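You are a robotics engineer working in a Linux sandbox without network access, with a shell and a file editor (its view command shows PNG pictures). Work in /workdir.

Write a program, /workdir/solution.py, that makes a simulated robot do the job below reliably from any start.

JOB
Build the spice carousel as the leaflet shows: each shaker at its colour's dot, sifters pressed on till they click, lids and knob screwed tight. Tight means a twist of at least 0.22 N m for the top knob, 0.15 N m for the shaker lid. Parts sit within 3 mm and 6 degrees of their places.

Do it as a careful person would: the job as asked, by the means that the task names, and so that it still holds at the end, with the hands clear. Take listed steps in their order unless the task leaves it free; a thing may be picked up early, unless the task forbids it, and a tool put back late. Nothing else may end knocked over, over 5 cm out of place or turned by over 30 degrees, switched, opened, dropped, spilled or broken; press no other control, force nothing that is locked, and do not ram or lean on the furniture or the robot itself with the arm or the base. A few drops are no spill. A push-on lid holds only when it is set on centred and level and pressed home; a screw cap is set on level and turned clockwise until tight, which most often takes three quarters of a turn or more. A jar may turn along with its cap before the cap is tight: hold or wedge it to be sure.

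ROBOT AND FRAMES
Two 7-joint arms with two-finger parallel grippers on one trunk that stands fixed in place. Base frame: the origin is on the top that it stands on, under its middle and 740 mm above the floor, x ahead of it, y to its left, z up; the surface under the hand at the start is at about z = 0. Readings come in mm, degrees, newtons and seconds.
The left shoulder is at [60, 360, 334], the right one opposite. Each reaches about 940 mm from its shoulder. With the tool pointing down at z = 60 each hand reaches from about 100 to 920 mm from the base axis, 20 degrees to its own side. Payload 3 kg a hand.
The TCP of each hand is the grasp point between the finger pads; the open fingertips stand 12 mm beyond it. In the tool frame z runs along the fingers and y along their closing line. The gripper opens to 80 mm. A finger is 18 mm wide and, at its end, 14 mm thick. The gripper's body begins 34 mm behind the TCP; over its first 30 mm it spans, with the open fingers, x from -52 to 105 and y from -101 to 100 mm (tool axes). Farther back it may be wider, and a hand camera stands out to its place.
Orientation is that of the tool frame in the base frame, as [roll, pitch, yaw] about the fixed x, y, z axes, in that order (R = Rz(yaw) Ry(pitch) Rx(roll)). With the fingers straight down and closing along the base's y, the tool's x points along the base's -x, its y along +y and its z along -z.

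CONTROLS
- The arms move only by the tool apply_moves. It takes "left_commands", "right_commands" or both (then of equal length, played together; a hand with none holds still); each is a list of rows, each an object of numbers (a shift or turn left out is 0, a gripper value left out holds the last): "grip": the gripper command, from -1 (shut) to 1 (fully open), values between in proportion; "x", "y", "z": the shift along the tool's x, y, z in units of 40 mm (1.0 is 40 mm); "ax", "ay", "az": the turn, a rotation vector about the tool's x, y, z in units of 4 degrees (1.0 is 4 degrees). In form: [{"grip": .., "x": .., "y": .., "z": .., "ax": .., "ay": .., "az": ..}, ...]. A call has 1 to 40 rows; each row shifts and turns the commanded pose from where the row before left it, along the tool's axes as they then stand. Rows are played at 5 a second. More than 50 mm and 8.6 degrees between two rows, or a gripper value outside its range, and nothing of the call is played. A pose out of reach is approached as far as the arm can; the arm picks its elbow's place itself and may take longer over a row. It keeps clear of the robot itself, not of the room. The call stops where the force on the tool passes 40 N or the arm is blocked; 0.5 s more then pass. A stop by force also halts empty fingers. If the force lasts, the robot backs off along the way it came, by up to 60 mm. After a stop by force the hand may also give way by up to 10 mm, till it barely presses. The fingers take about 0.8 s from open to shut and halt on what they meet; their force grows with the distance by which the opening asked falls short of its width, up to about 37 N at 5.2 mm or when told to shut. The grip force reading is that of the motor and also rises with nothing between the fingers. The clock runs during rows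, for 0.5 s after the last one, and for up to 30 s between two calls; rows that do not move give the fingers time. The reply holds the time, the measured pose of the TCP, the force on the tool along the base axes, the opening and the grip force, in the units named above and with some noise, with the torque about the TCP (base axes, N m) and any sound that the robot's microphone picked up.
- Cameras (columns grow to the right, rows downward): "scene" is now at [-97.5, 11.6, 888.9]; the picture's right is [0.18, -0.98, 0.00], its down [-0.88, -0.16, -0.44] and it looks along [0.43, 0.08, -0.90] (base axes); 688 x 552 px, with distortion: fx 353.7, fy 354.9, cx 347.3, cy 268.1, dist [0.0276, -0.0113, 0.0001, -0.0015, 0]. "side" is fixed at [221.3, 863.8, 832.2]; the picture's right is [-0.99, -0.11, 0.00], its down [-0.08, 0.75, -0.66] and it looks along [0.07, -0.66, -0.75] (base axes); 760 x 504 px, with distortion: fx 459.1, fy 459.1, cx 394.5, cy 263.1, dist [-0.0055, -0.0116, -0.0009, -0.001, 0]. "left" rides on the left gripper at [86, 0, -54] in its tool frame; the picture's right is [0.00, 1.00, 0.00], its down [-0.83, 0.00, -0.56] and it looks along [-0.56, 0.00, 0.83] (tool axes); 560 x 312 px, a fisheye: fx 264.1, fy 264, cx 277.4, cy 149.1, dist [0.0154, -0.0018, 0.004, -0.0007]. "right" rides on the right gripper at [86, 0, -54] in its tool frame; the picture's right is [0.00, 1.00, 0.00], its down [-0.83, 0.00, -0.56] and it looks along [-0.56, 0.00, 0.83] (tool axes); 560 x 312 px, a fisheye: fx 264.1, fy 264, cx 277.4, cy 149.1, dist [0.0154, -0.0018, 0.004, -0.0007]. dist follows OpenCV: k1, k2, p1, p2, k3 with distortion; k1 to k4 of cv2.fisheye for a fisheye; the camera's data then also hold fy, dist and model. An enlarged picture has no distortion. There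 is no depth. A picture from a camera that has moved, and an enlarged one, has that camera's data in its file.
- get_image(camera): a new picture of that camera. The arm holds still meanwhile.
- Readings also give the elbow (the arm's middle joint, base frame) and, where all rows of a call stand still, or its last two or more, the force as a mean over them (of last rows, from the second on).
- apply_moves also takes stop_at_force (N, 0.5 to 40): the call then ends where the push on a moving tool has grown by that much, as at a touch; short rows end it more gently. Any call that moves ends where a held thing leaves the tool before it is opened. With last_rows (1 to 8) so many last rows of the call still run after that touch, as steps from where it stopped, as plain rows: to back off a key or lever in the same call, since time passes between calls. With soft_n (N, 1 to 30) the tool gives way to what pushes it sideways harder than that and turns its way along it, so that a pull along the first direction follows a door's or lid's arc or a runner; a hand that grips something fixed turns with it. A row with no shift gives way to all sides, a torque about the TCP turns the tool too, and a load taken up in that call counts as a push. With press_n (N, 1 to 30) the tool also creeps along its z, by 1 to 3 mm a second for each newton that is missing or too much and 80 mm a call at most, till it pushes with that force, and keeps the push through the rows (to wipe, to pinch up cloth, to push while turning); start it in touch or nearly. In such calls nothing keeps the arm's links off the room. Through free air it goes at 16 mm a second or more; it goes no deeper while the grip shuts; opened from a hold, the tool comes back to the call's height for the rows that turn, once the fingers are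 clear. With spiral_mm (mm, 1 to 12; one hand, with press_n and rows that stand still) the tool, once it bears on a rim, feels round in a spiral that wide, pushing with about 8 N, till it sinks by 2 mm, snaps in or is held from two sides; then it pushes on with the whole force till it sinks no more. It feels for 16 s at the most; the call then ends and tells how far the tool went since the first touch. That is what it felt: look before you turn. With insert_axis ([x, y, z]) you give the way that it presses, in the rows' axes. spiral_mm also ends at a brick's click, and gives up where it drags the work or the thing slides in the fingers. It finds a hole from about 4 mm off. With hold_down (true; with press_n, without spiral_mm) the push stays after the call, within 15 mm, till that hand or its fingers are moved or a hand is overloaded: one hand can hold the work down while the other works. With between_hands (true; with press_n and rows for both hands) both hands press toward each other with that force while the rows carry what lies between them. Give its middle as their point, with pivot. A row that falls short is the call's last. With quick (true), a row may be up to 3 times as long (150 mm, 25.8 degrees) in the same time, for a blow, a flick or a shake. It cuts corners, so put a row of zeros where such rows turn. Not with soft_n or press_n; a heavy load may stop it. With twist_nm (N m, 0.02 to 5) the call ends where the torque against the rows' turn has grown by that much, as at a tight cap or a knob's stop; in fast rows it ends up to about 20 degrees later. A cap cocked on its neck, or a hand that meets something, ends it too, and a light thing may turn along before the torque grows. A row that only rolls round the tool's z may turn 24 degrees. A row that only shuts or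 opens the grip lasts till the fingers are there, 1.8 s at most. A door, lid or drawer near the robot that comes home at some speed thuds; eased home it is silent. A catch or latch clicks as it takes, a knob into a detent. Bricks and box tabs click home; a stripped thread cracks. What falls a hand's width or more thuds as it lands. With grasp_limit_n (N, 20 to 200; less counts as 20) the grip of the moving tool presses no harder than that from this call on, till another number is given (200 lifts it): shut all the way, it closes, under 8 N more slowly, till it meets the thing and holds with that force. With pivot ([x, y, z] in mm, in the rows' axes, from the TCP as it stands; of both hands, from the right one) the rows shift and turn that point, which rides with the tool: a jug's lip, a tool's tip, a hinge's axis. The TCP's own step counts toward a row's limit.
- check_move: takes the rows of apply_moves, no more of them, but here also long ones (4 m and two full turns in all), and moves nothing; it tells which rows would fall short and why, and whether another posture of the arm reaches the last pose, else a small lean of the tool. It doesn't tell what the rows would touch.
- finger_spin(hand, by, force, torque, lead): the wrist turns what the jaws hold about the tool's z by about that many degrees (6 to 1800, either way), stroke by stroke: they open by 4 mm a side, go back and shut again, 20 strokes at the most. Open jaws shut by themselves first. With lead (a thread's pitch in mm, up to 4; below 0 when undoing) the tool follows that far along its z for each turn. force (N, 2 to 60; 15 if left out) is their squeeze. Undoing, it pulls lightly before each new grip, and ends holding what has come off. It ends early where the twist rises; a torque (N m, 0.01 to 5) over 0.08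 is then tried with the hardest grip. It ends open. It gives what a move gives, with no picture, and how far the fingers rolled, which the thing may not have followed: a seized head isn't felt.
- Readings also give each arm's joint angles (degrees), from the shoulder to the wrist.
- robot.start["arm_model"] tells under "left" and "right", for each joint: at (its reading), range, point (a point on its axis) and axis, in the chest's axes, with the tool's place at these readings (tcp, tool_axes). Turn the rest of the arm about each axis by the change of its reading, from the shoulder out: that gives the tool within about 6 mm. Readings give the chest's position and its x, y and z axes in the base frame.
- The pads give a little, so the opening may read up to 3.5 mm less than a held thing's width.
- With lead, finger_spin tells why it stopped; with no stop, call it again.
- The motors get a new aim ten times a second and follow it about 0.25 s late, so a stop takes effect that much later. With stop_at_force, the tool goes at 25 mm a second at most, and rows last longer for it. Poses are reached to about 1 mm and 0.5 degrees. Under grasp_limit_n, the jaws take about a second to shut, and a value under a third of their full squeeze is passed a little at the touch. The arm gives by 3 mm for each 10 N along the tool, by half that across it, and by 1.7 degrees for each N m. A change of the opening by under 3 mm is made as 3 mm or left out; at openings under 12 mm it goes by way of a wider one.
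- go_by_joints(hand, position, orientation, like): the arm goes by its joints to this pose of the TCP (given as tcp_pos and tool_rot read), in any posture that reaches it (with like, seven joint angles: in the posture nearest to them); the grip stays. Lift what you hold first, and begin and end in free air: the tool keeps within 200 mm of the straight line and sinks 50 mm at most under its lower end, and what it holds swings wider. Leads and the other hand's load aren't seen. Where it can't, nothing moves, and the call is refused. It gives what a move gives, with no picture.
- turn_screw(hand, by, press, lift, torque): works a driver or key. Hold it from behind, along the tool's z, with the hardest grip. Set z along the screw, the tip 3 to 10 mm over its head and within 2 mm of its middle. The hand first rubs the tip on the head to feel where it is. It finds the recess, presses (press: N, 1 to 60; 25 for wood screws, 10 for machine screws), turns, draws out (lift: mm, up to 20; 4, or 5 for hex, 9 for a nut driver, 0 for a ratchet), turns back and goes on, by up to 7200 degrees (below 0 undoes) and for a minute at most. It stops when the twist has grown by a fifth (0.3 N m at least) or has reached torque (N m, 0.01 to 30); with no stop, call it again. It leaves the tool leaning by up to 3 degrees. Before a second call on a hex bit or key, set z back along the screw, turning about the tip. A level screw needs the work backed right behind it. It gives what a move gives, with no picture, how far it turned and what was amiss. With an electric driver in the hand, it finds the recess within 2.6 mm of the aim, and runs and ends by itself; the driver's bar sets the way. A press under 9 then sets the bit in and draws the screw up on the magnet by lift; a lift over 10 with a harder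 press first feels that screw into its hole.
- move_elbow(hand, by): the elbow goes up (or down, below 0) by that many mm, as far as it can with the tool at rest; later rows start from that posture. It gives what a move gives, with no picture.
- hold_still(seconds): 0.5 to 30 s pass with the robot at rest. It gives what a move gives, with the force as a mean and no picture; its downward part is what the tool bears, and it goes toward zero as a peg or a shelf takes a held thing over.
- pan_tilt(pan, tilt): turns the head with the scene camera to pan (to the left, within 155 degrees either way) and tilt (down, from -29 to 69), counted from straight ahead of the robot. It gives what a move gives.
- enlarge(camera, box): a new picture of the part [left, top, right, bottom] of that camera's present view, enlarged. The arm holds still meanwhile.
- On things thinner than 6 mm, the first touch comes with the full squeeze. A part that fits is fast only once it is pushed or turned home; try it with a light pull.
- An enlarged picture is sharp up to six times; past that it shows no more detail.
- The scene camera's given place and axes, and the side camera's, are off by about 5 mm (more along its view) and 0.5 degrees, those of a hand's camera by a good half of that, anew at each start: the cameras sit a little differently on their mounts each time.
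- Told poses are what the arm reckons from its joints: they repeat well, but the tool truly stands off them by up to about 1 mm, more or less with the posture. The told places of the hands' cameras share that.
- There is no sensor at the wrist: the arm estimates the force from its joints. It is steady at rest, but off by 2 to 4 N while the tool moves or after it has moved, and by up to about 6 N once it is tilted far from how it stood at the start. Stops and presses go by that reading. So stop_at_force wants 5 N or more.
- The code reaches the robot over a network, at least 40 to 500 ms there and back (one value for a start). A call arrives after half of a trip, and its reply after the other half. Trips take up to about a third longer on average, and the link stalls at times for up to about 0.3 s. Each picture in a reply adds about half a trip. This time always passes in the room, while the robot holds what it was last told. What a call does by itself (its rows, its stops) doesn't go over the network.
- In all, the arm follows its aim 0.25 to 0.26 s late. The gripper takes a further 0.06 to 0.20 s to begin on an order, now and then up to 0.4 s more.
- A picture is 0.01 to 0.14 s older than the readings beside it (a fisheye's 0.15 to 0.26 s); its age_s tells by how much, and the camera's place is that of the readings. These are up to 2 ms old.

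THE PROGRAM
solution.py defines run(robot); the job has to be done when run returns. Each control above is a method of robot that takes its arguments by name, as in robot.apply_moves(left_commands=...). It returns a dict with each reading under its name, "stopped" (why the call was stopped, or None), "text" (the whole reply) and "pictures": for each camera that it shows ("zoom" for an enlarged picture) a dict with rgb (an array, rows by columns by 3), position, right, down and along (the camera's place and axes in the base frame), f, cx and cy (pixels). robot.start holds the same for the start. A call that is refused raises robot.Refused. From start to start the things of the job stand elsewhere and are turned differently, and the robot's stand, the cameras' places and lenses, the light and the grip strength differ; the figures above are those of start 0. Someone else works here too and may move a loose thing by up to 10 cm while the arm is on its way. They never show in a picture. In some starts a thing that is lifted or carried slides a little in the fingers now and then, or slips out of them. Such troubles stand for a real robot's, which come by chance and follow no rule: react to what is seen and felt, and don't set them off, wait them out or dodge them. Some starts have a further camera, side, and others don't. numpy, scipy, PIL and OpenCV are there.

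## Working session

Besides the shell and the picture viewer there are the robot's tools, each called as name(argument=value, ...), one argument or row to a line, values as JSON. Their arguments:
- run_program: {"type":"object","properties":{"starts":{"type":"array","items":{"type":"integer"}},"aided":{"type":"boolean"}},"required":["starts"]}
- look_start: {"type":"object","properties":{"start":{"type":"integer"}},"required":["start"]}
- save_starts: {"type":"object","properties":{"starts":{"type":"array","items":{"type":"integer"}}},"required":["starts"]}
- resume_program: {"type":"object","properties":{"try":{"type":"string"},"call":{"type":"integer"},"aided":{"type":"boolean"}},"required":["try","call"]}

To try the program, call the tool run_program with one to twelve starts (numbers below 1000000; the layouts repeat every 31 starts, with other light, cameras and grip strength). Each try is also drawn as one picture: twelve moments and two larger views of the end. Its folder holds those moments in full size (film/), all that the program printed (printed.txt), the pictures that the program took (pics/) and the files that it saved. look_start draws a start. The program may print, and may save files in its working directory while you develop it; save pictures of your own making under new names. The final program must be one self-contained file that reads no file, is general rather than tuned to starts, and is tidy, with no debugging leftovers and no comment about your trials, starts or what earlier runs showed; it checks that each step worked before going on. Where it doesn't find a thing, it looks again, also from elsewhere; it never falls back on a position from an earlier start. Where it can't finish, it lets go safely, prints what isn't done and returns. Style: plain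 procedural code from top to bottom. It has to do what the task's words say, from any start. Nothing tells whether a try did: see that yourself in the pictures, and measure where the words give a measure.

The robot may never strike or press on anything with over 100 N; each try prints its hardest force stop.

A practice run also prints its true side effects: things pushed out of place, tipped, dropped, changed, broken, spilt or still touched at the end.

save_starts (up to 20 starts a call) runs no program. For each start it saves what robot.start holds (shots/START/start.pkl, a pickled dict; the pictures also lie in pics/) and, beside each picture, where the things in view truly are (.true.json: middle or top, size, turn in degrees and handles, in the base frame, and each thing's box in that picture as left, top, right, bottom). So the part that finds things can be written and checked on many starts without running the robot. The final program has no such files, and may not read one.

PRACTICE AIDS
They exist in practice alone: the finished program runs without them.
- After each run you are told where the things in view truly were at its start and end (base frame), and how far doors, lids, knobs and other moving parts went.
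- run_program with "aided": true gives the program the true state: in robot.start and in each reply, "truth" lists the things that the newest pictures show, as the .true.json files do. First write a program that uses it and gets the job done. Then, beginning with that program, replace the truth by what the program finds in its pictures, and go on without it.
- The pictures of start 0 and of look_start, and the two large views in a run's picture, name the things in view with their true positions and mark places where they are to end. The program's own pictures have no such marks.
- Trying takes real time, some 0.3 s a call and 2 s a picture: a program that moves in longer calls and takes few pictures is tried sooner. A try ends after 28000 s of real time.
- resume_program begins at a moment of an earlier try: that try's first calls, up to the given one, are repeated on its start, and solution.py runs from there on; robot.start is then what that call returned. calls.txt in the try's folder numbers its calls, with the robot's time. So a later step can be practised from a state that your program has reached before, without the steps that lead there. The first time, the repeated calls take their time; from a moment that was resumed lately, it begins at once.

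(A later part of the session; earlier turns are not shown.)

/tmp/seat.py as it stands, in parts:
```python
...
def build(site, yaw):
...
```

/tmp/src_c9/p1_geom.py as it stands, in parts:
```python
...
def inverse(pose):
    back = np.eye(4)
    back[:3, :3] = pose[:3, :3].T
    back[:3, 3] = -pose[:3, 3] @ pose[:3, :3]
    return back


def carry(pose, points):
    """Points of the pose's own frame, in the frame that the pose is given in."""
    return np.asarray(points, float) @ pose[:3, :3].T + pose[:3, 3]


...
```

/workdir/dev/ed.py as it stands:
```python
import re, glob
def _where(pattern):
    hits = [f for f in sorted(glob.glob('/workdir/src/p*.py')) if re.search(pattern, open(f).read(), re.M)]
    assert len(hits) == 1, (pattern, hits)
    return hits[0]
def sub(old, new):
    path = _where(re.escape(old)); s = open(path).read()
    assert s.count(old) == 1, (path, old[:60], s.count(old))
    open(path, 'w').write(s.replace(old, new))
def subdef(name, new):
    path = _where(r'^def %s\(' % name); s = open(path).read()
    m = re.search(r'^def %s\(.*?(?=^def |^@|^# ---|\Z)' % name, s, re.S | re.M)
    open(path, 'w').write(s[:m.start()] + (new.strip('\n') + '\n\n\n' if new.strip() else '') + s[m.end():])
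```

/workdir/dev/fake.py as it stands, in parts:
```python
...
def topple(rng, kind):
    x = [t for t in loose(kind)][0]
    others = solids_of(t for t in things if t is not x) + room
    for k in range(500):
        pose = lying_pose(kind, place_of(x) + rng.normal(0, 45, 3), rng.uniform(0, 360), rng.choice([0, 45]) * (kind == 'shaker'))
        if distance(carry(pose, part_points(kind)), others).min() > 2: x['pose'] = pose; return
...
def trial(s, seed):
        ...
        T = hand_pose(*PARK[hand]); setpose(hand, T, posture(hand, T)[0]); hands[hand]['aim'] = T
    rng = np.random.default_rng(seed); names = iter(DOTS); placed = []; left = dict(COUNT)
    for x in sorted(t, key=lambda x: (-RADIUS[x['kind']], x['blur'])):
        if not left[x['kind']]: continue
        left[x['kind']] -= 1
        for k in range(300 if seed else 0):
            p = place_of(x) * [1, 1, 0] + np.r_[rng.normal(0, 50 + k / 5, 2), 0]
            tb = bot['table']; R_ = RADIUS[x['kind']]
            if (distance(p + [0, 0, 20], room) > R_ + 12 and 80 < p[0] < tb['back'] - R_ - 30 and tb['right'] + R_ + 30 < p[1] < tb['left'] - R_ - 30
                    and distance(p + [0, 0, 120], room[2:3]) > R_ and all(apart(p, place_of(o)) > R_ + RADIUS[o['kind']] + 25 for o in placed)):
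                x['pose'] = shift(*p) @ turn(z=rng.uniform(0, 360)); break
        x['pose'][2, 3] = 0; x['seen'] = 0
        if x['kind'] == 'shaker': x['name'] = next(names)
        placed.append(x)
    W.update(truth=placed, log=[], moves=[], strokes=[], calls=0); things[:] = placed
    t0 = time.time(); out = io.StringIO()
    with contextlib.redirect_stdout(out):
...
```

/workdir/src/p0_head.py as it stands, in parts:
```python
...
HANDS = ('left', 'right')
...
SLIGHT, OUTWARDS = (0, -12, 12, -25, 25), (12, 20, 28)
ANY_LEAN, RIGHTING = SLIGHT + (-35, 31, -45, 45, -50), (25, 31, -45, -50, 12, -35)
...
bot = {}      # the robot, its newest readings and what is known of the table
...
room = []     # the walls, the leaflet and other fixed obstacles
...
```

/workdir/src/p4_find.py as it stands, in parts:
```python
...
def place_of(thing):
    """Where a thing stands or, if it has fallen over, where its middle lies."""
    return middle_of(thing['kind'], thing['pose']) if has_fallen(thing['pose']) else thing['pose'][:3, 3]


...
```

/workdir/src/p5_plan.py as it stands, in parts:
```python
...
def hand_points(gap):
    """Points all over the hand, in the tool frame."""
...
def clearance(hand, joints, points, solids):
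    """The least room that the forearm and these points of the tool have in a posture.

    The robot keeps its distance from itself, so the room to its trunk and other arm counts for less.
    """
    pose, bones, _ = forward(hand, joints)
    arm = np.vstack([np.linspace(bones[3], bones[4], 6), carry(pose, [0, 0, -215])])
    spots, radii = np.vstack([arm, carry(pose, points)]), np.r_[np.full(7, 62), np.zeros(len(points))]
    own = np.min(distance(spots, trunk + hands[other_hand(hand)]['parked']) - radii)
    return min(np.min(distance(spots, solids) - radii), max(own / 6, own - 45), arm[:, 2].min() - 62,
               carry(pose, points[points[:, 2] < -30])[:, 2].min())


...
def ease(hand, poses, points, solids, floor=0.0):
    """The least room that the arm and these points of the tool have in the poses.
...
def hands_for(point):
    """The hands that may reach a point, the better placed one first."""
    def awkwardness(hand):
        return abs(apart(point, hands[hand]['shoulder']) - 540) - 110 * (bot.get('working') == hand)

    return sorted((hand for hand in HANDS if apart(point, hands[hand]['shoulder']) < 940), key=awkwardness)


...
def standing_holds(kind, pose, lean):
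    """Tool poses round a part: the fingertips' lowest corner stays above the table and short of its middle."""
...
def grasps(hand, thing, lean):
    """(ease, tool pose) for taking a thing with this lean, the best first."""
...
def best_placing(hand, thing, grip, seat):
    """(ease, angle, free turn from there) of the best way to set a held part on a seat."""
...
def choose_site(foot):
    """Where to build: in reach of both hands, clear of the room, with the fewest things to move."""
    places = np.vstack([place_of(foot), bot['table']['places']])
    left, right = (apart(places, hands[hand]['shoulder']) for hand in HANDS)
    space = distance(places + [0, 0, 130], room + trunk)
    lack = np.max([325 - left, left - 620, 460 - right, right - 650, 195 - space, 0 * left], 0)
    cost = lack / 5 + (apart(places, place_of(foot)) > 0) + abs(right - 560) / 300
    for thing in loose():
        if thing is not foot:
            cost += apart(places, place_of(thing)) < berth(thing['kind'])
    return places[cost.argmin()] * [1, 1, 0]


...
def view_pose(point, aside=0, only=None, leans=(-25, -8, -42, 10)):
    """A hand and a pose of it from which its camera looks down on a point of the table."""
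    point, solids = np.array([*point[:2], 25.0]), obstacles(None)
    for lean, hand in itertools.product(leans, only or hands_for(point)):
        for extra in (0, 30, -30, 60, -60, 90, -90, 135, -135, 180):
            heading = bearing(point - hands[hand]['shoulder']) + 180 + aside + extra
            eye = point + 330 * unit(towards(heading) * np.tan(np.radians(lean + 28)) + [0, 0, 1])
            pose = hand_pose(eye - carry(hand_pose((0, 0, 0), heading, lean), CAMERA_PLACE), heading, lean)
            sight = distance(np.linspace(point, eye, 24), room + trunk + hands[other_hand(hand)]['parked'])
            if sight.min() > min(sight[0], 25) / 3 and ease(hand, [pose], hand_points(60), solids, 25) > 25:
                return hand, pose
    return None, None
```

```bash
cd /workdir && cat > /tmp/seat2.py <<'EOF'
import sys
exec(open('/tmp/seat.py').read().split("def table")[0])
del room[2:]
def worst(site):
    res = []
    for yaw in (0, 18, 36, 54):
        seats = build(site, yaw)
        for k, seat in enumerate(seats):
            if not 85 < yaw + 72 * k < 250: continue
            lid = [x for x in things if x['kind'] == 'lid'][k]; best = 0
            for hand, lean in itertools.product(('right', 'left'), OUTWARDS):
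                grip = inverse(standing_holds('lid', np.eye(4), lean)[0])
                w, a, s = best_placing(hand, lid, grip, seat)
                best = max(best, s * (w > 0))
                if best >= 70: break
            res.append(min(best, 70))
    return res
for y in eval(sys.argv[1]):
    print(y, ' | '.join('%d: %s' % (x, ''.join(str(v // 10) for v in worst((x, y)))) for x in (280, 310, 340, 370, 400, 430)), flush=True)
EOF
export OMP_NUM_THREADS=1; (timeout 560 python3 /tmp/seat2.py "[260,180,100,20]" > /tmp/s1.txt 2>&1 & timeout 560 python3 /tmp/seat2.py "[220,140,60,-20]" > /tmp/s2.txt 2>&1; wait); cat /tmp/s1.txt /tmp/s2.txt | sort -n; grep -h "leaflet (" runs/0{2[6-9],3}*/log.txt | sed 's/.*leaflet//' | sort -u | cut -c1-70
```

```text
-20 280: 737747777 | 310: 767747777 | 340: 777777777 | 370: 777777777 | 400: 777777777 | 430: 777777777
20 280: 377775747 | 310: 677777747 | 340: 777777777 | 370: 777777777 | 400: 777777777 | 430: 777777777
60 280: 377575707 | 310: 477575737 | 340: 477677737 | 370: 777777777 | 400: 777777777 | 430: 777777777
100 280: 075570707 | 310: 477575707 | 340: 476675737 | 370: 477677737 | 400: 777777777 | 430: 777777777
140 280: 073070007 | 310: 376573707 | 340: 476675737 | 370: 477674737 | 400: 577677737 | 430: 777777777
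180 280: 060070000 | 310: 074070007 | 340: 076473707 | 370: 476674737 | 400: 577676737 | 430: 577777777
220 280: 000060000 | 310: 050070000 | 340: 076070007 | 370: 576674737 | 400: 577775737 | 430: 577777757
260 280: 000030000 | 310: 000060000 | 340: 055070000 | 370: 077073007 | 400: 577775737 | 430: 677777747
 (583.7 287.9 130.5 y-4.0 t61.0) table [725.0, -485.0, 760.0]
 (589.7 287.9 130.5 y-4.0 t61.0) table [725.0, -485.0, 760.0]
 (595.9 272.9 130.5 y-2.0 t61.0) table [725.0, -435.0, 735.0]
 (601.9 192.0 130.5 y0.0 t61.0) table [730.0, -485.0, 750.0]
 (613.7 300.1 130.5 y4.0 t61.0) table [775.0, -435.0, 785.0]
 (625.7 174.1 130.5 y4.0 t61.0) table [775.0, -480.0, 795.0]
 (625.7 174.1 130.5 y4.0 t61.0) table [775.0, -485.0, 805.0]
 (625.9 165.1 130.5 y2.0 t61.0) table [775.0, -580.0, 765.0]
 (625.9 165.1 130.5 y2.0 t61.0) table [785.0, -585.0, 765.0]
 (631.7 221.9 130.5 y-4.0 t61.0) table [775.0, -430.0, 780.0]
 (637.9 158.9 130.5 y-2.0 t61.0) table [775.0, -530.0, 800.0]
 (637.9 174.0 130.5 y0.0 t61.0) table [775.0, -480.0, 765.0]
 (637.9 218.9 130.5 y-2.0 t61.0) table [780.0, -435.0, 790.0]
 (649.9 162.0 130.5 y0.0 t61.0) table [775.0, -535.0, 770.0]
 (649.9 165.1 130.5 y2.0 t61.0) table [775.0, -530.0, 760.0]
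 (649.9 60.0 130.5 y0.0 t61.0) table [780.0, -635.0, 715.0]
 (649.9 84.0 130.5 y0.0 t61.0) table [785.0, -585.0, 770.0]
```

```bash
cd /workdir && python3 - <<'EOF'
exec(open('/workdir/dev/ed.py').read())
sub("[325 - left, left - 620,", "[370 - left, left - 620,")
EOF
export OMP_NUM_THREADS=1; (timeout 570 python3 dev/fake.py 0:0 1:0 2:0 3:0 0:1 1:1 2:1 3:1 > /tmp/f1.txt 2>&1 &  timeout 570 python3 dev/fake.py 5:0 6:0 7:0 8:0 5:1 6:1 7:1 8:1 > /tmp/f2.txt 2>&1; wait); cat /tmp/f1.txt /tmp/f2.txt | cut -c1-260
```

```text
0 0 ok 89s site [280.  60.] moves 7 strokes [240, 70, 100, 100, 100, 30] {} []
1 0 ok 170s site [380.  40.] moves 9 strokes [240, 50, 100, 100, 100, 30] {} []
2 0 DUE foot [array([280., 120.])] 236s site [280.  60.] moves 11 strokes [] {'no way to take the sifter': 12} []
3 0 ok 53s site [360. 140.] moves 2 strokes [240, 100, 100, 100, 100, 40] {} []
0 1 DUE foot [] 10s site False moves 0 strokes [] {'the foot cannot be made out': 12} []
5 0 ok 139s site [340. 120.] moves 7 strokes [240, 100, 100, 100, 70, 40] {} ['LIMIT right [360. 183. 183.] -1', 'LIMIT right [360. 183. 193.] -2']
6 0 ok 65s site [360. 120.] moves 3 strokes [240, 100, 100, 100, 100, 40] {} []
7 0 ok 91s site [380. 140.] moves 5 strokes [240, 100, 100, 100, 100, 30] {} []
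8 0 ok 156s site [360.  20.] moves 7 strokes [240, 60, 100, 100, 100, 40] {} []
5 1 ok 109s site [340. 100.] moves 9 strokes [240, 70, 100, 100, 80, 40] {'no clear way for the right hand': 1} []
```

```bash
cd /workdir && python3 - <<'EOF'
exec(open('/workdir/dev/ed.py').read())
sub("max(own / 6, own - 45), arm[:, 2].min() - 62,\n               carry(pose, points[points[:, 2] < -30])[:, 2].min())", "own, max(1 + own / 7, own - 35), arm[:, 2].min() - 62,\n               carry(pose, points[points[:, 2] < -30])[:, 2].min())")
sub("    for lean, hand in itertools.product(leans, only or hands_for(point)):", "    for least, lean, hand in itertools.product((25, 5), leans, only or hands_for(point)):")
sub("ease(hand, [pose], hand_points(60), solids, 25) > 25:", "ease(hand, [pose], hand_points(60), solids, least) > least:")
EOF
export OMP_NUM_THREADS=1; (V=1 timeout 570 python3 dev/fake.py 2:0 0:1 1:1 2:1 3:1 0:0 > /tmp/f1.txt 2>&1 &  timeout 570 python3 dev/fake.py 6:1 7:1 8:1 0:2 1:2 2:2 3:2 > /tmp/f2.txt 2>&1; wait); cat /tmp/f1.txt /tmp/f2.txt | cut -c1-420
```

```text
2 0 DUE foot [array([280., 120.])] 209s site [280.  60.] moves 10 strokes [] {'no way to take the sifter': 12} []
['shaker[429   3]>[580 -40]', 'lid[362 -49]>[ 580 -160]', 'lid[260  36]>[500 -40]', 'lid[371  86]>[340 240]', 'lid[340 240]>[300 280]', 'sifter[ 115 -102]>[ 460 -380]', 'DOWN lean -35 J [ -5.  22.   0. 147. 134.  27.  13.]', 'sifter[167  61]>[ 360 -200]', 'foot[157 190]>[280 120]', 'DOWN lean -50 J [ 51.  16.   0. 134.  -7.  80.  -4.]']
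0 1 DUE foot [] 16s site False moves 0 strokes [] {'the foot cannot be made out': 12} []
[]
1 1 ok 177s site [340.  20.] moves 11 strokes [240, 100, 100, 100, 100, 70] {} []
['shaker[403 113]>[540 -60]', 'shaker[458 -18]>[620 -60]', 'lid[322  39]>[320 200]', 'lid[360 -68]>[ 420 -140]', 'sifter[253 155]>[480 220]', 'sifter[ 85 105]>[160 -20]', 'DOWN lean -45 J [ 66.  31.   0. 132.  20.  61.   8.]', 'sifter[160 -20]>[220 180]', 'sifter[220 180]>[ 380 -200]', 'foot[253 346]>[340  20]', 'DOWN lean -50 J [ 65.  10.   0. 146. -75.  52. -32.]']
2 1 DUE ring [] 151s site [320.  80.] moves 9 strokes [] {'the ring cannot be made out': 12} []
6 1 ok 62s site [380. 160.] moves 5 strokes [240, 100, 100, 100, 100, 30] {} []
7 1 ok 122s site [380. 180.] moves 10 strokes [240, 100, 100, 100, 100, 50] {} []
8 1 ok 66s site [380. 180.] moves 3 strokes [240, 100, 100, 100, 100, 50] {} []
0 2 DUE foot [] 15s site False moves 0 strokes [] {'the foot cannot be made out': 12} []
1 2 DUE ring [array([ 97., 254.])] 78s site [480. -80.] moves 6 strokes [] {'no way to take the ring': 12} []
2 2 ok 189s site [280.  60.] moves 11 strokes [240, 100, 80, 60, 100, 30] {} []
```

```bash
cd /workdir && sed -i 's/distance(p + \[0, 0, 20\], room)/distance(p + [0, 0, 20], room + trunk)/; s/if t is not x) + room$/if t is not x) + room + trunk/' dev/fake.py && cat > /tmp/d2.py <<'EOF'
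import sys
src=open('/workdir/dev/fake.py').read().split("if __name__")[0]
exec(src)
_sa=set_aside
def set_aside(thing,seats=()):
    try: _sa(thing,seats)
    except Setback:
        sys.stderr.write('FAIL %s %s site %s\n'%(thing['kind'],place_of(thing).round(),bot['site']))
        sys.stderr.write(str([(t['kind'],place_of(t)[:2].round().tolist()) for t in things])+'\n')
        for lean in ANY_LEAN:
            sys.stderr.write('%s %s\n'%(lean,[(h,[round(w,1) for w,_ in grasps(h,thing,lean)[:2]]) for h in HANDS]))
        raise SystemExit
trial(*map(int,sys.argv[1].split(':')))
EOF
export OMP_NUM_THREADS=1; (timeout 300 python3 /tmp/d2.py 2:0 > /tmp/f1.txt 2>&1 & V=1 timeout 400 python3 dev/fake.py 0:1 2:1 0:2 1:2 > /tmp/f2.txt 2>&1; wait); cat /tmp/f1.txt /tmp/f2.txt | cut -c1-620
```

```text
FAIL sifter [83. 37.  0.] site [280.  60.   0.]
[('rack', [269.0, 583.0]), ('foot', [280.0, 120.0]), ('shaker', [580.0, -40.0]), ('shaker', [397.0, -121.0]), ('shaker', [481.0, -124.0]), ('shaker', [401.0, 180.0]), ('shaker', [473.0, -260.0]), ('ring', [204.0, 361.0]), ('lid', [580.0, -160.0]), ('lid', [500.0, -40.0]), ('lid', [300.0, 280.0]), ('lid', [302.0, -126.0]), ('lid', [303.0, -295.0]), ('sifter', [170.0, -170.0]), ('sifter', [460.0, -380.0]), ('sifter', [178.0, -110.0]), ('sifter', [360.0, -200.0]), ('sifter', [83.0, 37.0]), ('knob', [402.0, 325.0]), ('sleeve', [398.0, 269.0])]
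0 [('left', []), ('right', [])]
-12 [('left', []), ('right', [])]
12 [('left', []), ('right', [])]
-25 [('left', []), ('right', [])]
25 [('left', []), ('right', [])]
-35 [('left', [np.float64(1.1)]), ('right', [np.float64(1.0)])]
31 [('left', []), ('right', [])]
-45 [('left', [np.float64(1.1), np.float64(0.9)]), ('right', [np.float64(0.9), np.float64(0.8)])]
45 [('left', []), ('right', [])]
-50 [('left', [np.float64(1.3), np.float64(1.0)]), ('right', [np.float64(1.3), np.float64(1.0)])]
0 1 DUE shaker [array([ 503., -301.]), array([700., -80.])] 128s site [380. 100.] moves 9 strokes [240] {'no way to take the shaker': 12} []
['shaker[490  88]>[260 -40]', 'sleeve[372  89]>[460 260]', 'lid[324 177]>[ 320 -100]', 'lid[289  74]>[ 380 -160]', 'sifter[232 195]>[220  20]', 'sifter[123  12]>[200 100]', 'DOWN lean -50 J [67. 48.  0. 97. 13. 83. 10.]', 'foot[249 305]>[380 100]', 'DOWN lean -45 J [ 50.   3.   0. 154. -86.  42. -34.]']
2 1 DUE foot [array([180., 163.])] 248s site [320.  80.] moves 8 strokes [] {'no way to take the sifter': 12} []
```

```bash
cd /workdir && python3 - <<'EOF'
exec(open('/workdir/dev/ed.py').read())
sub("max(1 + own / 7, own - 35)", "max(2 + own / 8, own - 35)")
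sub("right - 650, 195 - space, 0 * left]", "right - 650, 320 - places[:, 0], 195 - space, 0 * left]")
EOF
export OMP_NUM_THREADS=1; (timeout 570 python3 dev/fake.py 2:0 2:1 3:1 0:0 1:0 0:2 > /tmp/f1.txt 2>&1 &  timeout 570 python3 dev/fake.py 1:2 3:2 5:2 6:2 7:2 8:2 8:0 > /tmp/f2.txt 2>&1; wait); cat /tmp/f1.txt /tmp/f2.txt | cut -c1-320
```

```text
2 0 ok 150s site [340. 120.] moves 13 strokes [240, 100, 70, 100, 100, 40] {} ['LIMIT right [360. 183. 183.] -1', 'LIMIT right [360. 183. 192.] -2']
2 1 ok 196s site [320.  80.] moves 11 strokes [240, 100, 100, 100, 60, 40] {} []
3 1 ok 58s site [380. 100.] moves 3 strokes [240, 100, 100, 70, 100, 50] {'no clear way for the left hand': 1} []
0 0 ok 95s site [360.   0.] moves 8 strokes [240, 60, 100, 100, 100, 40] {'no clear way for the left hand': 1} []
1 2 ok 84s site [480. -80.] moves 5 strokes [240, 100, 100, 100, 100, 100] {} []
3 2 ok 67s site [380.  60.] moves 3 strokes [240, 100, 100, 100, 70, 100] {} []
5 2 ok 69s site [360. 160.] moves 4 strokes [240, 100, 100, 100, 100, 40] {} []
6 2 ok 75s site [320.  80.] moves 6 strokes [240, 100, 100, 90, 100, 30] {} []
7 2 ok 99s site [380. 140.] moves 10 strokes [240, 100, 100, 100, 100, 30] {} []
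8 2 ok 71s site [400.  80.] moves 5 strokes [240, 100, 100, 100, 100, 40] {} ['LIMIT left [332. 137. 227.] -4']
```

```bash
cd /workdir && pkill -f dev/fake.py; dev/mk && python3 -c "
import ast;ast.parse(open('/workdir/solution.py').read())"
```

```text
2199 lines
```

run_program(
  starts=[7,9,0,11,12,2],
)

```text
start 7: the program ran to its end; ended at 2300 s after 1209 calls; force stops 0; side effects: none; picture: runs/034_start7/film.png
truly, at the start (base frame, mm): carousel foot middle [384.0, 213.0, 79.0], turned -13.0 degrees; glide ring middle [252.0, 328.0, 5.0], turned 173.0 degrees; jar rack middle [374.0, 570.0, 31.0], turned 100.0 degrees; handle sleeve middle [505.0, 255.0, 30.0], turned -64.0 degrees; cumin shaker middle [437.0, -153.0, 42.0], turned -93.0 degrees; chilli shaker middle [496.0, 96.0, 42.0], turned -90.0 degrees; garlic shaker middle [351.0, -270.0, 42.0], turned 69.0 degrees; oregano shaker middle [407.0, 77.0, 42.0], turned -104.0 degrees; paprika shaker middle [463.0, -61.0, 42.0], turned -73.0 degrees; top knob middle [460.0, 347.0, 12.0], turned -46.0 degrees; sifter middle [145.0, 142.0, 5.0], turned 148.0 degrees; shaker lid middle [246.0, 177.0, 12.0], turned -105.0 degrees; sifter middle [109.0, 66.0, 5.0], turned 9.0 degrees; shaker lid middle [224.0, 95.0, 12.0], turned -150.0 degrees; sifter middle [232.0, 13.0, 5.0], turned 76.0 degrees; shaker lid middle [354.0, 2.0, 12.0], turned -134.0 degrees
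truly, at the end (base frame, mm): carousel foot middle [381.0, 140.0, 79.0], turned -14.0 degrees; glide ring middle [380.0, 140.0, 18.0], turned 173.0 degrees; jar rack middle [381.0, 140.0, 54.0], turned -61.0 degrees; handle sleeve middle [381.0, 140.0, 115.0], turned -71.0 degrees; cumin shaker middle [324.0, 108.0, 70.0], turned -64.0 degrees; chilli shaker middle [394.0, 75.0, 70.0], turned -81.0 degrees; garlic shaker middle [447.0, 132.0, 70.0], turned 81.0 degrees; oregano shaker middle [408.0, 199.0, 70.0], turned -114.0 degrees; paprika shaker middle [332.0, 186.0, 70.0], turned -134.0 degrees; top knob middle [381.0, 140.0, 157.0], turned -64.0 degrees; sifter middle [408.0, 199.0, 110.0], turned -156.0 degrees; shaker lid middle [447.0, 132.0, 106.0], turned 26.0 degrees; sifter middle [324.0, 108.0, 110.0], turned -86.0 degrees; shaker lid middle [408.0, 199.0, 105.0], turned -65.0 degrees; sifter middle [332.0, 186.0, 110.0], turned 33.0 degrees; shaker lid middle [394.0, 75.0, 106.0], turned 110.0 degrees
254 s: the shaker has slipped out of the fingers
422 s: the lid is no longer where it was

start 9: the program ran to its end; ended at 2540 s after 1247 calls; force stops 0; side effects: none; picture: runs/034_start9/film.png
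truly, at the start (base frame, mm): carousel foot middle [320.0, 190.0, 79.0], turned -90.0 degrees; glide ring middle [179.0, 145.0, 5.0], turned 32.0 degrees; jar rack middle [344.0, 452.0, 31.0], turned 140.0 degrees; handle sleeve middle [187.0, 266.0, 30.0], turned -134.0 degrees; cumin shaker middle [382.0, -223.0, 42.0], turned -79.0 degrees; chilli shaker middle [456.0, 74.0, 42.0], turned 110.0 degrees; garlic shaker middle [549.0, -289.0, 42.0], turned 96.0 degrees; oregano shaker middle [456.0, -34.0, 42.0], turned 161.0 degrees; paprika shaker middle [450.0, -159.0, 42.0], turned 105.0 degrees; top knob middle [474.0, 213.0, 12.0], turned -6.0 degrees; sifter middle [163.0, 62.0, 5.0], turned -3.0 degrees; shaker lid middle [336.0, 29.0, 12.0], turned -37.0 degrees; sifter middle [259.0, -41.0, 5.0], turned 116.0 degrees; shaker lid middle [361.0, -50.0, 12.0], turned 79.0 degrees; sifter middle [133.0, -129.0, 5.0], turned -91.0 degrees; shaker lid middle [330.0, -123.0, 12.0], turned -110.0 degrees
truly, at the end (base frame, mm): carousel foot middle [340.0, 120.0, 79.0], turned -93.0 degrees; glide ring middle [340.0, 121.0, 18.0], turned 29.0 degrees; jar rack middle [339.0, 121.0, 54.0], turned -69.0 degrees; handle sleeve middle [340.0, 120.0, 115.0], turned -91.0 degrees; cumin shaker middle [277.0, 98.0, 70.0], turned -160.0 degrees; chilli shaker middle [342.0, 54.0, 70.0], turned 91.0 degrees; garlic shaker middle [403.0, 104.0, 70.0], turned -106.0 degrees; oregano shaker middle [376.0, 176.0, 70.0], turned -34.0 degrees; paprika shaker middle [298.0, 172.0, 70.0], turned 38.0 degrees; top knob middle [340.0, 120.0, 157.0], turned -69.0 degrees; sifter middle [403.0, 104.0, 110.0], turned 99.0 degrees; shaker lid middle [277.0, 98.0, 105.0],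 turned 140.0 degrees; sifter middle [376.0, 176.0, 110.0], turned -131.0 degrees; shaker lid middle [376.0, 176.0, 105.0], turned 83.0 degrees; sifter middle [277.0, 98.0, 110.0], turned 158.0 degrees; shaker lid middle [403.0, 104.0, 106.0], turned -17.0 degrees
661 s: the rack does not sit in the fingers as it should

start 0: the program ran to its end; ended at 2177 s after 1220 calls; force stops 0; side effects: none; picture: runs/034_start0/film.png
truly, at the start (base frame, mm): carousel foot middle [227.0, 332.0, 79.0], turned 83.0 degrees; glide ring middle [164.0, 153.0, 5.0], turned 142.0 degrees; jar rack middle [448.0, 515.0, 31.0], turned -6.0 degrees; handle sleeve middle [317.0, 208.0, 30.0], turned -165.0 degrees; cumin shaker middle [389.0, -247.0, 42.0], turned -124.0 degrees; chilli shaker middle [498.0, 112.0, 42.0], turned -37.0 degrees; garlic shaker middle [517.0, -303.0, 42.0], turned -119.0 degrees; oregano shaker middle [386.0, -86.0, 42.0], turned 131.0 degrees; paprika shaker middle [636.0, -132.0, 42.0], turned -167.0 degrees; top knob middle [431.0, 285.0, 12.0], turned -143.0 degrees; sifter middle [287.0, 149.0, 5.0], turned 104.0 degrees; shaker lid middle [331.0, 72.0, 12.0], turned 147.0 degrees; sifter middle [120.0, -2.0, 5.0], turned -167.0 degrees; shaker lid middle [310.0, -28.0, 12.0], turned -169.0 degrees; sifter middle [130.0, -133.0, 5.0], turned -99.0 degrees; shaker lid middle [459.0, -170.0, 12.0], turned 154.0 degrees
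truly, at the end (base frame, mm): carousel foot middle [359.0, 1.0, 79.0], turned 86.0 degrees; glide ring middle [359.0, 0.0, 18.0], turned 141.0 degrees; jar rack middle [358.0, 0.0, 54.0], turned 77.0 degrees; handle sleeve middle [358.0, 0.0, 115.0], turned -178.0 degrees; cumin shaker middle [423.0, -16.0, 70.0], turned -105.0 degrees; chilli shaker middle [392.0, 56.0, 70.0], turned 147.0 degrees; garlic shaker middle [316.0, 50.0, 70.0], turned -140.0 degrees; oregano shaker middle [298.0, -26.0, 70.0], turned 112.0 degrees; paprika shaker middle [364.0, -65.0, 70.0], turned -86.0 degrees; top knob middle [359.0, 1.0, 157.0], turned 32.0 degrees; sifter middle [392.0, 56.0, 110.0], turned 40.0 degrees; shaker lid middle [364.0, -65.0, 106.0], turned -12.0 degrees; sifter middle [423.0, -16.0, 110.0], turned -81.0 degrees; shaker lid middle [392.0, 56.0, 105.0], turned 17.0 degrees; sifter middle [298.0, -26.0, 110.0], turned 63.0 degrees; shaker lid middle [298.0, -26.0, 105.0], turned -23.0 degrees
1903 s: no clear way for the left hand

start 11: the program ran to its end; ended at 2026 s after 1154 calls; force stops 0; side effects: none; picture: runs/034_start11/film.png
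truly, at the start (base frame, mm): carousel foot middle [197.0, 77.0, 79.0], turned 76.0 degrees; glide ring middle [415.0, 42.0, 5.0], turned -65.0 degrees; jar rack middle [299.0, 448.0, 31.0], turned -128.0 degrees; handle sleeve middle [318.0, 123.0, 30.0], turned 53.0 degrees; cumin shaker middle [489.0, -265.0, 42.0], turned -162.0 degrees; chilli shaker middle [415.0, -59.0, 42.0], turned -40.0 degrees; garlic shaker middle [590.0, -336.0, 42.0], turned 26.0 degrees; oregano shaker middle [450.0, -171.0, 42.0], turned -85.0 degrees; paprika shaker middle [415.0, -253.0, 42.0], turned 90.0 degrees; top knob middle [433.0, 179.0, 12.0], turned -80.0 degrees; sifter middle [191.0, -57.0, 5.0], turned 104.0 degrees; shaker lid middle [316.0, -39.0, 12.0], turned 98.0 degrees; sifter middle [197.0, -127.0, 5.0], turned -126.0 degrees; shaker lid middle [362.0, -143.0, 12.0], turned -76.0 degrees; sifter middle [205.0, -206.0, 5.0], turned -43.0 degrees; shaker lid middle [348.0, -265.0, 12.0], turned -62.0 degrees
truly, at the end (base frame, mm): carousel foot middle [360.0, 141.0, 79.0], turned 75.0 degrees; glide ring middle [360.0, 141.0, 18.0], turned -65.0 degrees; jar rack middle [361.0, 141.0, 54.0], turned -57.0 degrees; handle sleeve middle [361.0, 141.0, 115.0], turned 51.0 degrees; cumin shaker middle [305.0, 105.0, 70.0], turned -147.0 degrees; chilli shaker middle [377.0, 78.0, 70.0], turned 14.0 degrees; garlic shaker middle [427.0, 137.0, 70.0], turned 175.0 degrees; oregano shaker middle [385.0, 203.0, 70.0], turned 158.0 degrees; paprika shaker middle [310.0, 183.0, 70.0], turned -41.0 degrees; top knob middle [360.0, 141.0, 157.0], turned 156.0 degrees; sifter middle [377.0, 78.0, 110.0], turned -42.0 degrees; shaker lid middle [377.0, 78.0, 106.0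], turned 1.0 degrees; sifter middle [385.0, 203.0, 110.0], turned 151.0 degrees; shaker lid middle [385.0, 203.0, 106.0], turned 107.0 degrees; sifter middle [427.0, 137.0, 110.0], turned -139.0 degrees; shaker lid middle [427.0, 137.0, 105.0], turned 123.0 degrees
947 s: the shaker is no longer where it was

start 12: the program ran to its end; ended at 2382 s after 1220 calls; force stops 0; side effects: none; picture: runs/034_start12/film.png
truly, at the start (base frame, mm): carousel foot middle [401.0, 236.0, 79.0], turned 8.0 degrees; glide ring middle [276.0, 224.0, 5.0], turned 67.0 degrees; jar rack middle [413.0, 622.0, 31.0], turned 179.0 degrees; handle sleeve middle [258.0, 516.0, 30.0], turned 171.0 degrees; cumin shaker middle [396.0, -184.0, 42.0], turned 178.0 degrees; chilli shaker middle [393.0, 113.0, 42.0], turned 112.0 degrees; garlic shaker middle [507.0, -267.0, 42.0], turned -146.0 degrees; oregano shaker middle [384.0, 34.0, 42.0], turned -52.0 degrees; paprika shaker middle [498.0, -14.0, 42.0], turned -83.0 degrees; top knob middle [415.0, 370.0, 12.0], turned 115.0 degrees; sifter middle [113.0, 28.0, 5.0], turned 150.0 degrees; shaker lid middle [268.0, 114.0, 12.0], turned 139.0 degrees; sifter middle [183.0, 118.0, 5.0], turned -167.0 degrees; shaker lid middle [283.0, 31.0, 12.0], turned -91.0 degrees; sifter middle [264.0, -70.0, 5.0], turned -106.0 degrees; shaker lid middle [331.0, -63.0, 12.0], turned 175.0 degrees
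truly, at the end (base frame, mm): carousel foot middle [401.0, 236.0, 79.0], turned 8.0 degrees; glide ring middle [276.0, 224.0, 5.0], turned 67.0 degrees; jar rack middle [413.0, 622.0, 31.0], turned 179.0 degrees; handle sleeve middle [258.0, 516.0, 30.0], turned 171.0 degrees; cumin shaker middle [396.0, -184.0, 42.0], turned 178.0 degrees; chilli shaker middle [601.0, -100.0, 42.0], turned 90.0 degrees; garlic shaker middle [507.0, -267.0, 42.0], turned -146.0 degrees; oregano shaker middle [520.0, -140.0, 42.0], turned -90.0 degrees; paprika shaker middle [498.0, -14.0, 42.0], turned -83.0 degrees; top knob middle [415.0, 370.0, 12.0], turned 115.0 degrees; sifter middle [113.0, 28.0, 5.0], turned 150.0 degrees; shaker lid middle [79.0, 142.0, 12.0], turned -51.0 degrees; sifter middle [183.0, 118.0, 5.0], turned -167.0 degrees; shaker lid middle [481.0, -380.0, 12.0], turned 139.0 degrees; sifter middle [270.0, -158.0, 5.0], turned -108.0 degrees; shaker lid middle [331.0, -63.0, 12.0], turned 175.0 degrees
83 s: the views of the sifter do not agree
510 s: the right arm finds no way
1434 s: the place for the carousel is not clear yet
2376 s: the place for the carousel is not clear yet
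not done: 1 x foot
not done: 1 x ring
not done: 1 x rack
not done: 1 x sleeve
not done: 1 x knob
not done: 5 x shaker
not done: 5 x sifter
not done: 5 x lid

start 2: the program ran to its end; ended at 2617 s after 1315 calls; force stops 1, the hardest at 40 N; side effects: none; picture: runs/034_start2/film.png
truly, at the start (base frame, mm): carousel foot middle [158.0, 190.0, 79.0], turned -21.0 degrees; glide ring middle [205.0, 362.0, 5.0], turned 121.0 degrees; jar rack middle [270.0, 583.0, 31.0], turned -159.0 degrees; handle sleeve middle [399.0, 269.0, 30.0], turned 92.0 degrees; cumin shaker middle [397.0, -121.0, 42.0], turned 100.0 degrees; chilli shaker middle [402.0, 180.0, 42.0], turned 177.0 degrees; garlic shaker middle [474.0, -260.0, 42.0], turned -177.0 degrees; oregano shaker middle [430.0, 4.0, 42.0], turned -174.0 degrees; paprika shaker middle [482.0, -124.0, 42.0], turned 81.0 degrees; top knob middle [403.0, 323.0, 12.0], turned -52.0 degrees; sifter middle [169.0, 61.0, 5.0], turned -5.0 degrees; shaker lid middle [371.0, 88.0, 12.0], turned 115.0 degrees; sifter middle [83.0, 36.0, 5.0], turned -87.0 degrees; shaker lid middle [261.0, 37.0, 12.0], turned -120.0 degrees; sifter middle [116.0, -103.0, 5.0], turned 176.0 degrees; shaker lid middle [362.0, -49.0, 12.0], turned -80.0 degrees
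truly, at the end (base frame, mm): carousel foot middle [341.0, 119.0, 79.0], turned -21.0 degrees; glide ring middle [341.0, 119.0, 18.0], turned 158.0 degrees; jar rack middle [341.0, 120.0, 54.0], turned 10.0 degrees; handle sleeve middle [341.0, 120.0, 115.0], turned 85.0 degrees; cumin shaker middle [353.0, 55.0, 70.0], turned -171.0 degrees; chilli shaker middle [406.0, 111.0, 70.0], turned -10.0 degrees; garlic shaker middle [371.0, 178.0, 70.0], turned 64.0 degrees; oregano shaker middle [294.0, 167.0, 70.0], turned 134.0 degrees; paprika shaker middle [283.0, 89.0, 70.0], turned 116.0 degrees; top knob middle [341.0, 119.0, 157.0], turned 139.0 degrees; sifter middle [353.0, 55.0, 110.0], turned -65.0 degrees; shaker lid middle [406.0, 111.0, 105.0], turned 66.0 degrees; shaker lid middle [294.0, 167.0, 105.0], turned 133.0 degrees; sifter middle [283.0, 89.0, 110.0], turned 93.0 degrees; shaker lid middle [353.0, 55.0, 106.0], turned -169.0 degrees; sifter middle [406.0, 111.0, 110.0], turned -148.0 degrees
781 s: the right arm finds no way
```

```bash
cd /workdir && sed -n 10,18p runs/034_start12/log.txt | cut -c1-130; grep -n "choose_site\|set_aside\|plan_carry\|put_down\|!!\|lose_sight\|odd" runs/034_start12/log.txt | cut -c1-190 | head -60
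```

```text
  31.5 c19   take_in -> e009 shaker(393,-185) shaker(381,31) shaker(390,109) lid(328,-65) lid(425,-61) lid(281,28) lid(240,-273) l
  37.9 c22   locate -> e010 sifter (262.2 -72.0 -4.9 y0.0 t0.0) was (261.2 -72.5 -0.0 y0.0 t0.0) w 0.81
  46.0 c26   locate -> e011 sifter (260.1 -70.1 -5.0 y0.0 t0.0) was (261.2 -72.5 -4.9 y0.0 t0.0) w 0.01
  51.7 c30   locate -> e012 sifter (265.2 -74.0 -4.9 y0.0 t0.0) was (261.2 -72.5 -4.9 y0.0 t0.0) w 0.02
  59.9 c34   locate -> e013 sifter (263.4 -67.8 -4.9 y0.0 t0.0) was (261.2 -72.5 -4.9 y0.0 t0.0) w 0.02
  67.6 c38   locate -> e014 sifter (266.4 -70.1 -4.9 y0.0 t0.0) was (261.2 -72.5 -4.9 y0.0 t0.0) w 0.01
  77.1 c42   locate -> e015 sifter (257.9 -74.7 -4.9 y0.0 t0.0) was (261.2 -72.5 -4.9 y0.0 t0.0) w 0.02
  82.7 c46   locate -> e016 sifter (259.5 -78.1 -4.9 y0.0 t0.0) was (261.2 -72.5 -4.9 y0.0 t0.0) w 0.01
  82.7 c46   !! calibrate Setback('the views of the sifter do not agree')
18:  82.7 c46   !! calibrate Setback('the views of the sifter do not agree')
21:  91.5 c51   lose_sight_of sifter [261.2 -72.5  -4.9]
47: 237.9 c137  choose_site -> [340. 100.   0.] foot [400.6 236.1   1.9]
50: 260.7 c146  set_aside shaker (383.9 33.3 -1.0 y38.1 t0.0)
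51: 260.7 c146   plan_carry -> shaker [383.9  33.3  -1. ] ('right', '(383.9 33.3 76.5 h228.1 l-0.0)', '(520.0 -140.0 0.0 y0.0 t0.0)')
56: 276.2 c153   put_down right [ 520. -140.]
61: 312.8 c168  set_aside shaker (392.9 111.9 -0.7 y21.7 t0.0)
62: 312.8 c168   plan_carry -> shaker [392.9 111.9  -0.7] ('right', '(392.9 111.9 76.5 h231.7 l-0.0)', '(600.0 -100.0 0.0 y0.0 t0.0)')
67: 337.4 c175   put_down right [ 600. -100.]
71: 374.1 c190  set_aside lid (428.7 -59.1 1.1 y0.0 t0.0)
72: 374.1 c190   plan_carry -> lid [428.7 -59.1   1.1] ('right', '(428.7 -59.1 22.0 h200.0 l-0.0)', '(440.0 -120.0 0.0 y0.0 t0.0)')
77: 390.8 c197   put_down right [ 440. -120.]
81: 430.2 c212  set_aside lid (283.3 30.9 1.3 y0.0 t0.0)
82: 430.2 c212   plan_carry -> lid [283.3  30.9   1.3] ('right', '(283.3 30.9 22.0 h240.0 l-0.0)', '(480.0 -380.0 0.0 y0.0 t0.0)')
87: 447.8 c219   put_down right [ 480. -380.]
92: 485.5 c236  set_aside lid (267.9 113.0 1.3 y0.0 t0.0)
93: 485.5 c236   plan_carry -> lid [267.9 113.    1.3] ('right', '(267.9 113.0 22.0 h250.0 l-0.0)', '(320.0 320.0 0.0 y0.0 t0.0)')
98: 503.9 c243   put_down right [320. 320.]
99: 509.7 c245    !! travel Setback('the right arm finds no way')
101: 509.7 c245   put_down right [ 80. 140.]
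106: 562.1 c269  lose_sight_of lid [ 80. 140.   0.]
125: 627.0 c304  lose_sight_of lid [ 79.3 141.6   0. ]
144: 692.3 c339  lose_sight_of lid [ 79.3 141.6   0. ]
163: 759.0 c374  lose_sight_of lid [ 79.3 141.6   0. ]
182: 824.0 c409  lose_sight_of lid [ 79.3 141.6   0.1]
201: 889.7 c444  lose_sight_of lid [ 79.3 141.6   0. ]
220: 956.3 c479  lose_sight_of lid [ 79.3 141.6   0. ]
239:1022.5 c514  lose_sight_of lid [ 79.3 141.6   0. ]
258:1089.3 c549  lose_sight_of lid [ 79.3 141.6   0. ]
277:1158.1 c584  lose_sight_of lid [ 79.3 141.6   0.1]
296:1229.1 c619  lose_sight_of lid [ 79.3 141.6   0. ]
315:1298.2 c654  lose_sight_of lid [ 79.3 141.6   0. ]
334:1366.4 c689  lose_sight_of lid [ 79.3 141.6   0. ]
353:1434.0 c724  lose_sight_of lid [ 79.3 141.6   0. ]
373:1501.5 c759  lose_sight_of lid [ 79.3 141.6   0. ]
392:1570.1 c794  lose_sight_of lid [ 79.3 141.6   0. ]
411:1638.6 c829  lose_sight_of lid [ 79.3 141.6   0. ]
430:1705.3 c864  lose_sight_of lid [ 79.3 141.6   0. ]
449:1773.2 c899  lose_sight_of lid [ 79.3 141.6   0.1]
468:1840.9 c934  lose_sight_of lid [ 79.3 141.6   0. ]
487:1907.5 c969  lose_sight_of lid [ 79.3 141.6   0. ]
506:1974.3 c1004  lose_sight_of lid [ 79.3 141.6   0. ]
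525:2041.8 c1039  lose_sight_of lid [ 79.3 141.6   0. ]
544:2108.5 c1074  lose_sight_of lid [ 79.3 141.6   0. ]
563:2175.4 c1109  lose_sight_of lid [ 79.3 141.6   0.1]
582:2242.6 c1144  lose_sight_of lid [ 79.3 141.6   0. ]
601:2309.8 c1179  lose_sight_of lid [ 79.3 141.6   0. ]
620:2375.8 c1214  lose_sight_of lid [ 79.3 141.6   0.1]
```

```bash
cd /workdir && wc -l src/* && sed -n 85,128p runs/034_start12/log.txt | cut -c1-220
```

```text
  105 src/p0_head.py
  152 src/p1_geom.py
  187 src/p2_vision.py
  185 src/p3_robot.py
  304 src/p4_find.py
  364 src/p5_plan.py
  279 src/p6_look.py
  279 src/p7_work.py
  244 src/p8_job.py
 2099 total
 445.8 c218    fit_in_hand -> e057 lid reach 3 shift [-0.8 -0.1  0.8] turn [ 0.  -0.7 -0. ] w 0.70
 445.8 c218   take -> (283.2 31.5 21.9 h239.7 l0.2) F[0.5, 1.5, 0.8] M[-0.33, 0.15, -0.08] gap 42.7
 447.8 c219   put_down right [ 480. -380.]
 455.9 c224    fit_in_hand -> e058 lid reach 2 shift [ 0.  -0.   0.1] turn [0. 0. 0.] w 0.74
 464.1 c226      . row 6 (right hand): touch  (480.6 -379.8 22.0 h109.4 l0.5) F [2.2, 0.7, -0.2] M [-0.29, 0.55, -0.19] gap 42.7
 474.8 c233  take_in -> e059 foot(401,235) ring(275,223) lid(331,-62) lid(268,113) sifter(183,117) | 20 loose
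 485.5 c236  take_in -> e060 foot(400,234) ring(275,223) lid(268,113) lid(330,-63) sifter(198,-38) sifter(183,117) knob(414,367) | 20 loose
 485.5 c236  set_aside lid (267.9 113.0 1.3 y0.0 t0.0)
 485.5 c236   plan_carry -> lid [267.9 113.    1.3] ('right', '(267.9 113.0 22.0 h250.0 l-0.0)', '(320.0 320.0 0.0 y0.0 t0.0)')
 485.5 c236   take right lid
 496.4 c239    locate -> e061 lid (268.0 113.9 -0.3 y0.0 t0.0) was (267.9 113.0 1.3 y0.0 t0.0) w 0.78
 501.9 c242    fit_in_hand -> e062 lid reach 3 shift [-0.5 -0.1  0.9] turn [ 0.  -0.7  0. ] w 0.70
 501.9 c242   take -> (268.4 113.7 21.6 h250.1 l-0.1) F[-1.0, -0.3, -0.3] M[-0.05, 0.01, -0.11] gap 42.3
 503.9 c243   put_down right [320. 320.]
 509.7 c245    !! travel Setback('the right arm finds no way')
 509.7 c245  recover 
 509.7 c245   put_down right [ 80. 140.]
 520.7 c251    fit_in_hand -> e063 lid reach 2 shift [-0.2  0.1  0. ] turn [ 0.  -0.1  0. ] w 0.70
 541.6 c261  take_in -> e064 foot(401,235) ring(275,223) lid(331,-62) sifter(183,118) knob(415,366) | 20 loose
 558.5 c266  take_in -> e065 ring(274,223) sifter(197,-37) sifter(112,28) sifter(182,118) | 20 loose
 562.1 c269  take_in -> e066 ring(274,223) sifter(197,-38) sifter(112,28) sifter(182,117) | 20 loose
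 562.1 c269  lose_sight_of lid [ 80. 140.   0.]
 565.8 c272  scan_fallen ['lid'] []
 565.8 c272  take_in -> e067 ring(274,223) sifter(197,-38) sifter(112,28) sifter(182,117) | 19 loose
 570.7 c275  scan_fallen ['lid'] []
 570.7 c275  take_in -> e068 ring(275,222) lid(330,-63) sifter(197,-38) sifter(120,-115) sifter(183,117) sifter(113,27) | 19 loose
 583.3 c282  scan_fallen ['lid'] []
 583.3 c282  take_in -> e069 ring(274,224) sifter(182,118) sifter(113,28) | 19 loose
 591.5 c286  scan_fallen ['lid'] []
 591.5 c286  take_in -> e070  | 19 loose
 591.5 c287  take_in -> e071  | 20 loose
 591.5 c288  take_in -> e072  | 20 loose
 591.5 c289  take_in -> e073  | 20 loose
 591.5 c290  take_in -> e074  | 20 loose
 591.5 c291  take_in -> e075  | 20 loose
 591.5 c292  take_in -> e076  | 20 loose
 591.5 c293  take_in -> e077  | 20 loose
 607.5 c296  take_in -> e078 foot(401,235) ring(276,223) lid(331,-62) sifter(183,118) knob(415,367) | 20 loose
 623.4 c301  take_in -> e079 ring(274,223) sifter(197,-37) sifter(112,28) sifter(182,117) | 20 loose
 627.0 c304  take_in -> e080 ring(274,223) sifter(197,-37) sifter(112,28) sifter(182,117) | 20 loose
 627.0 c304  lose_sight_of lid [ 79.3 141.6   0. ]
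 630.5 c307  scan_fallen ['lid'] []
 630.5 c307  take_in -> e081 ring(274,223) sifter(197,-37) sifter(112,28) sifter(182,117) | 19 loose
 635.3 c310  scan_fallen ['lid'] []
```

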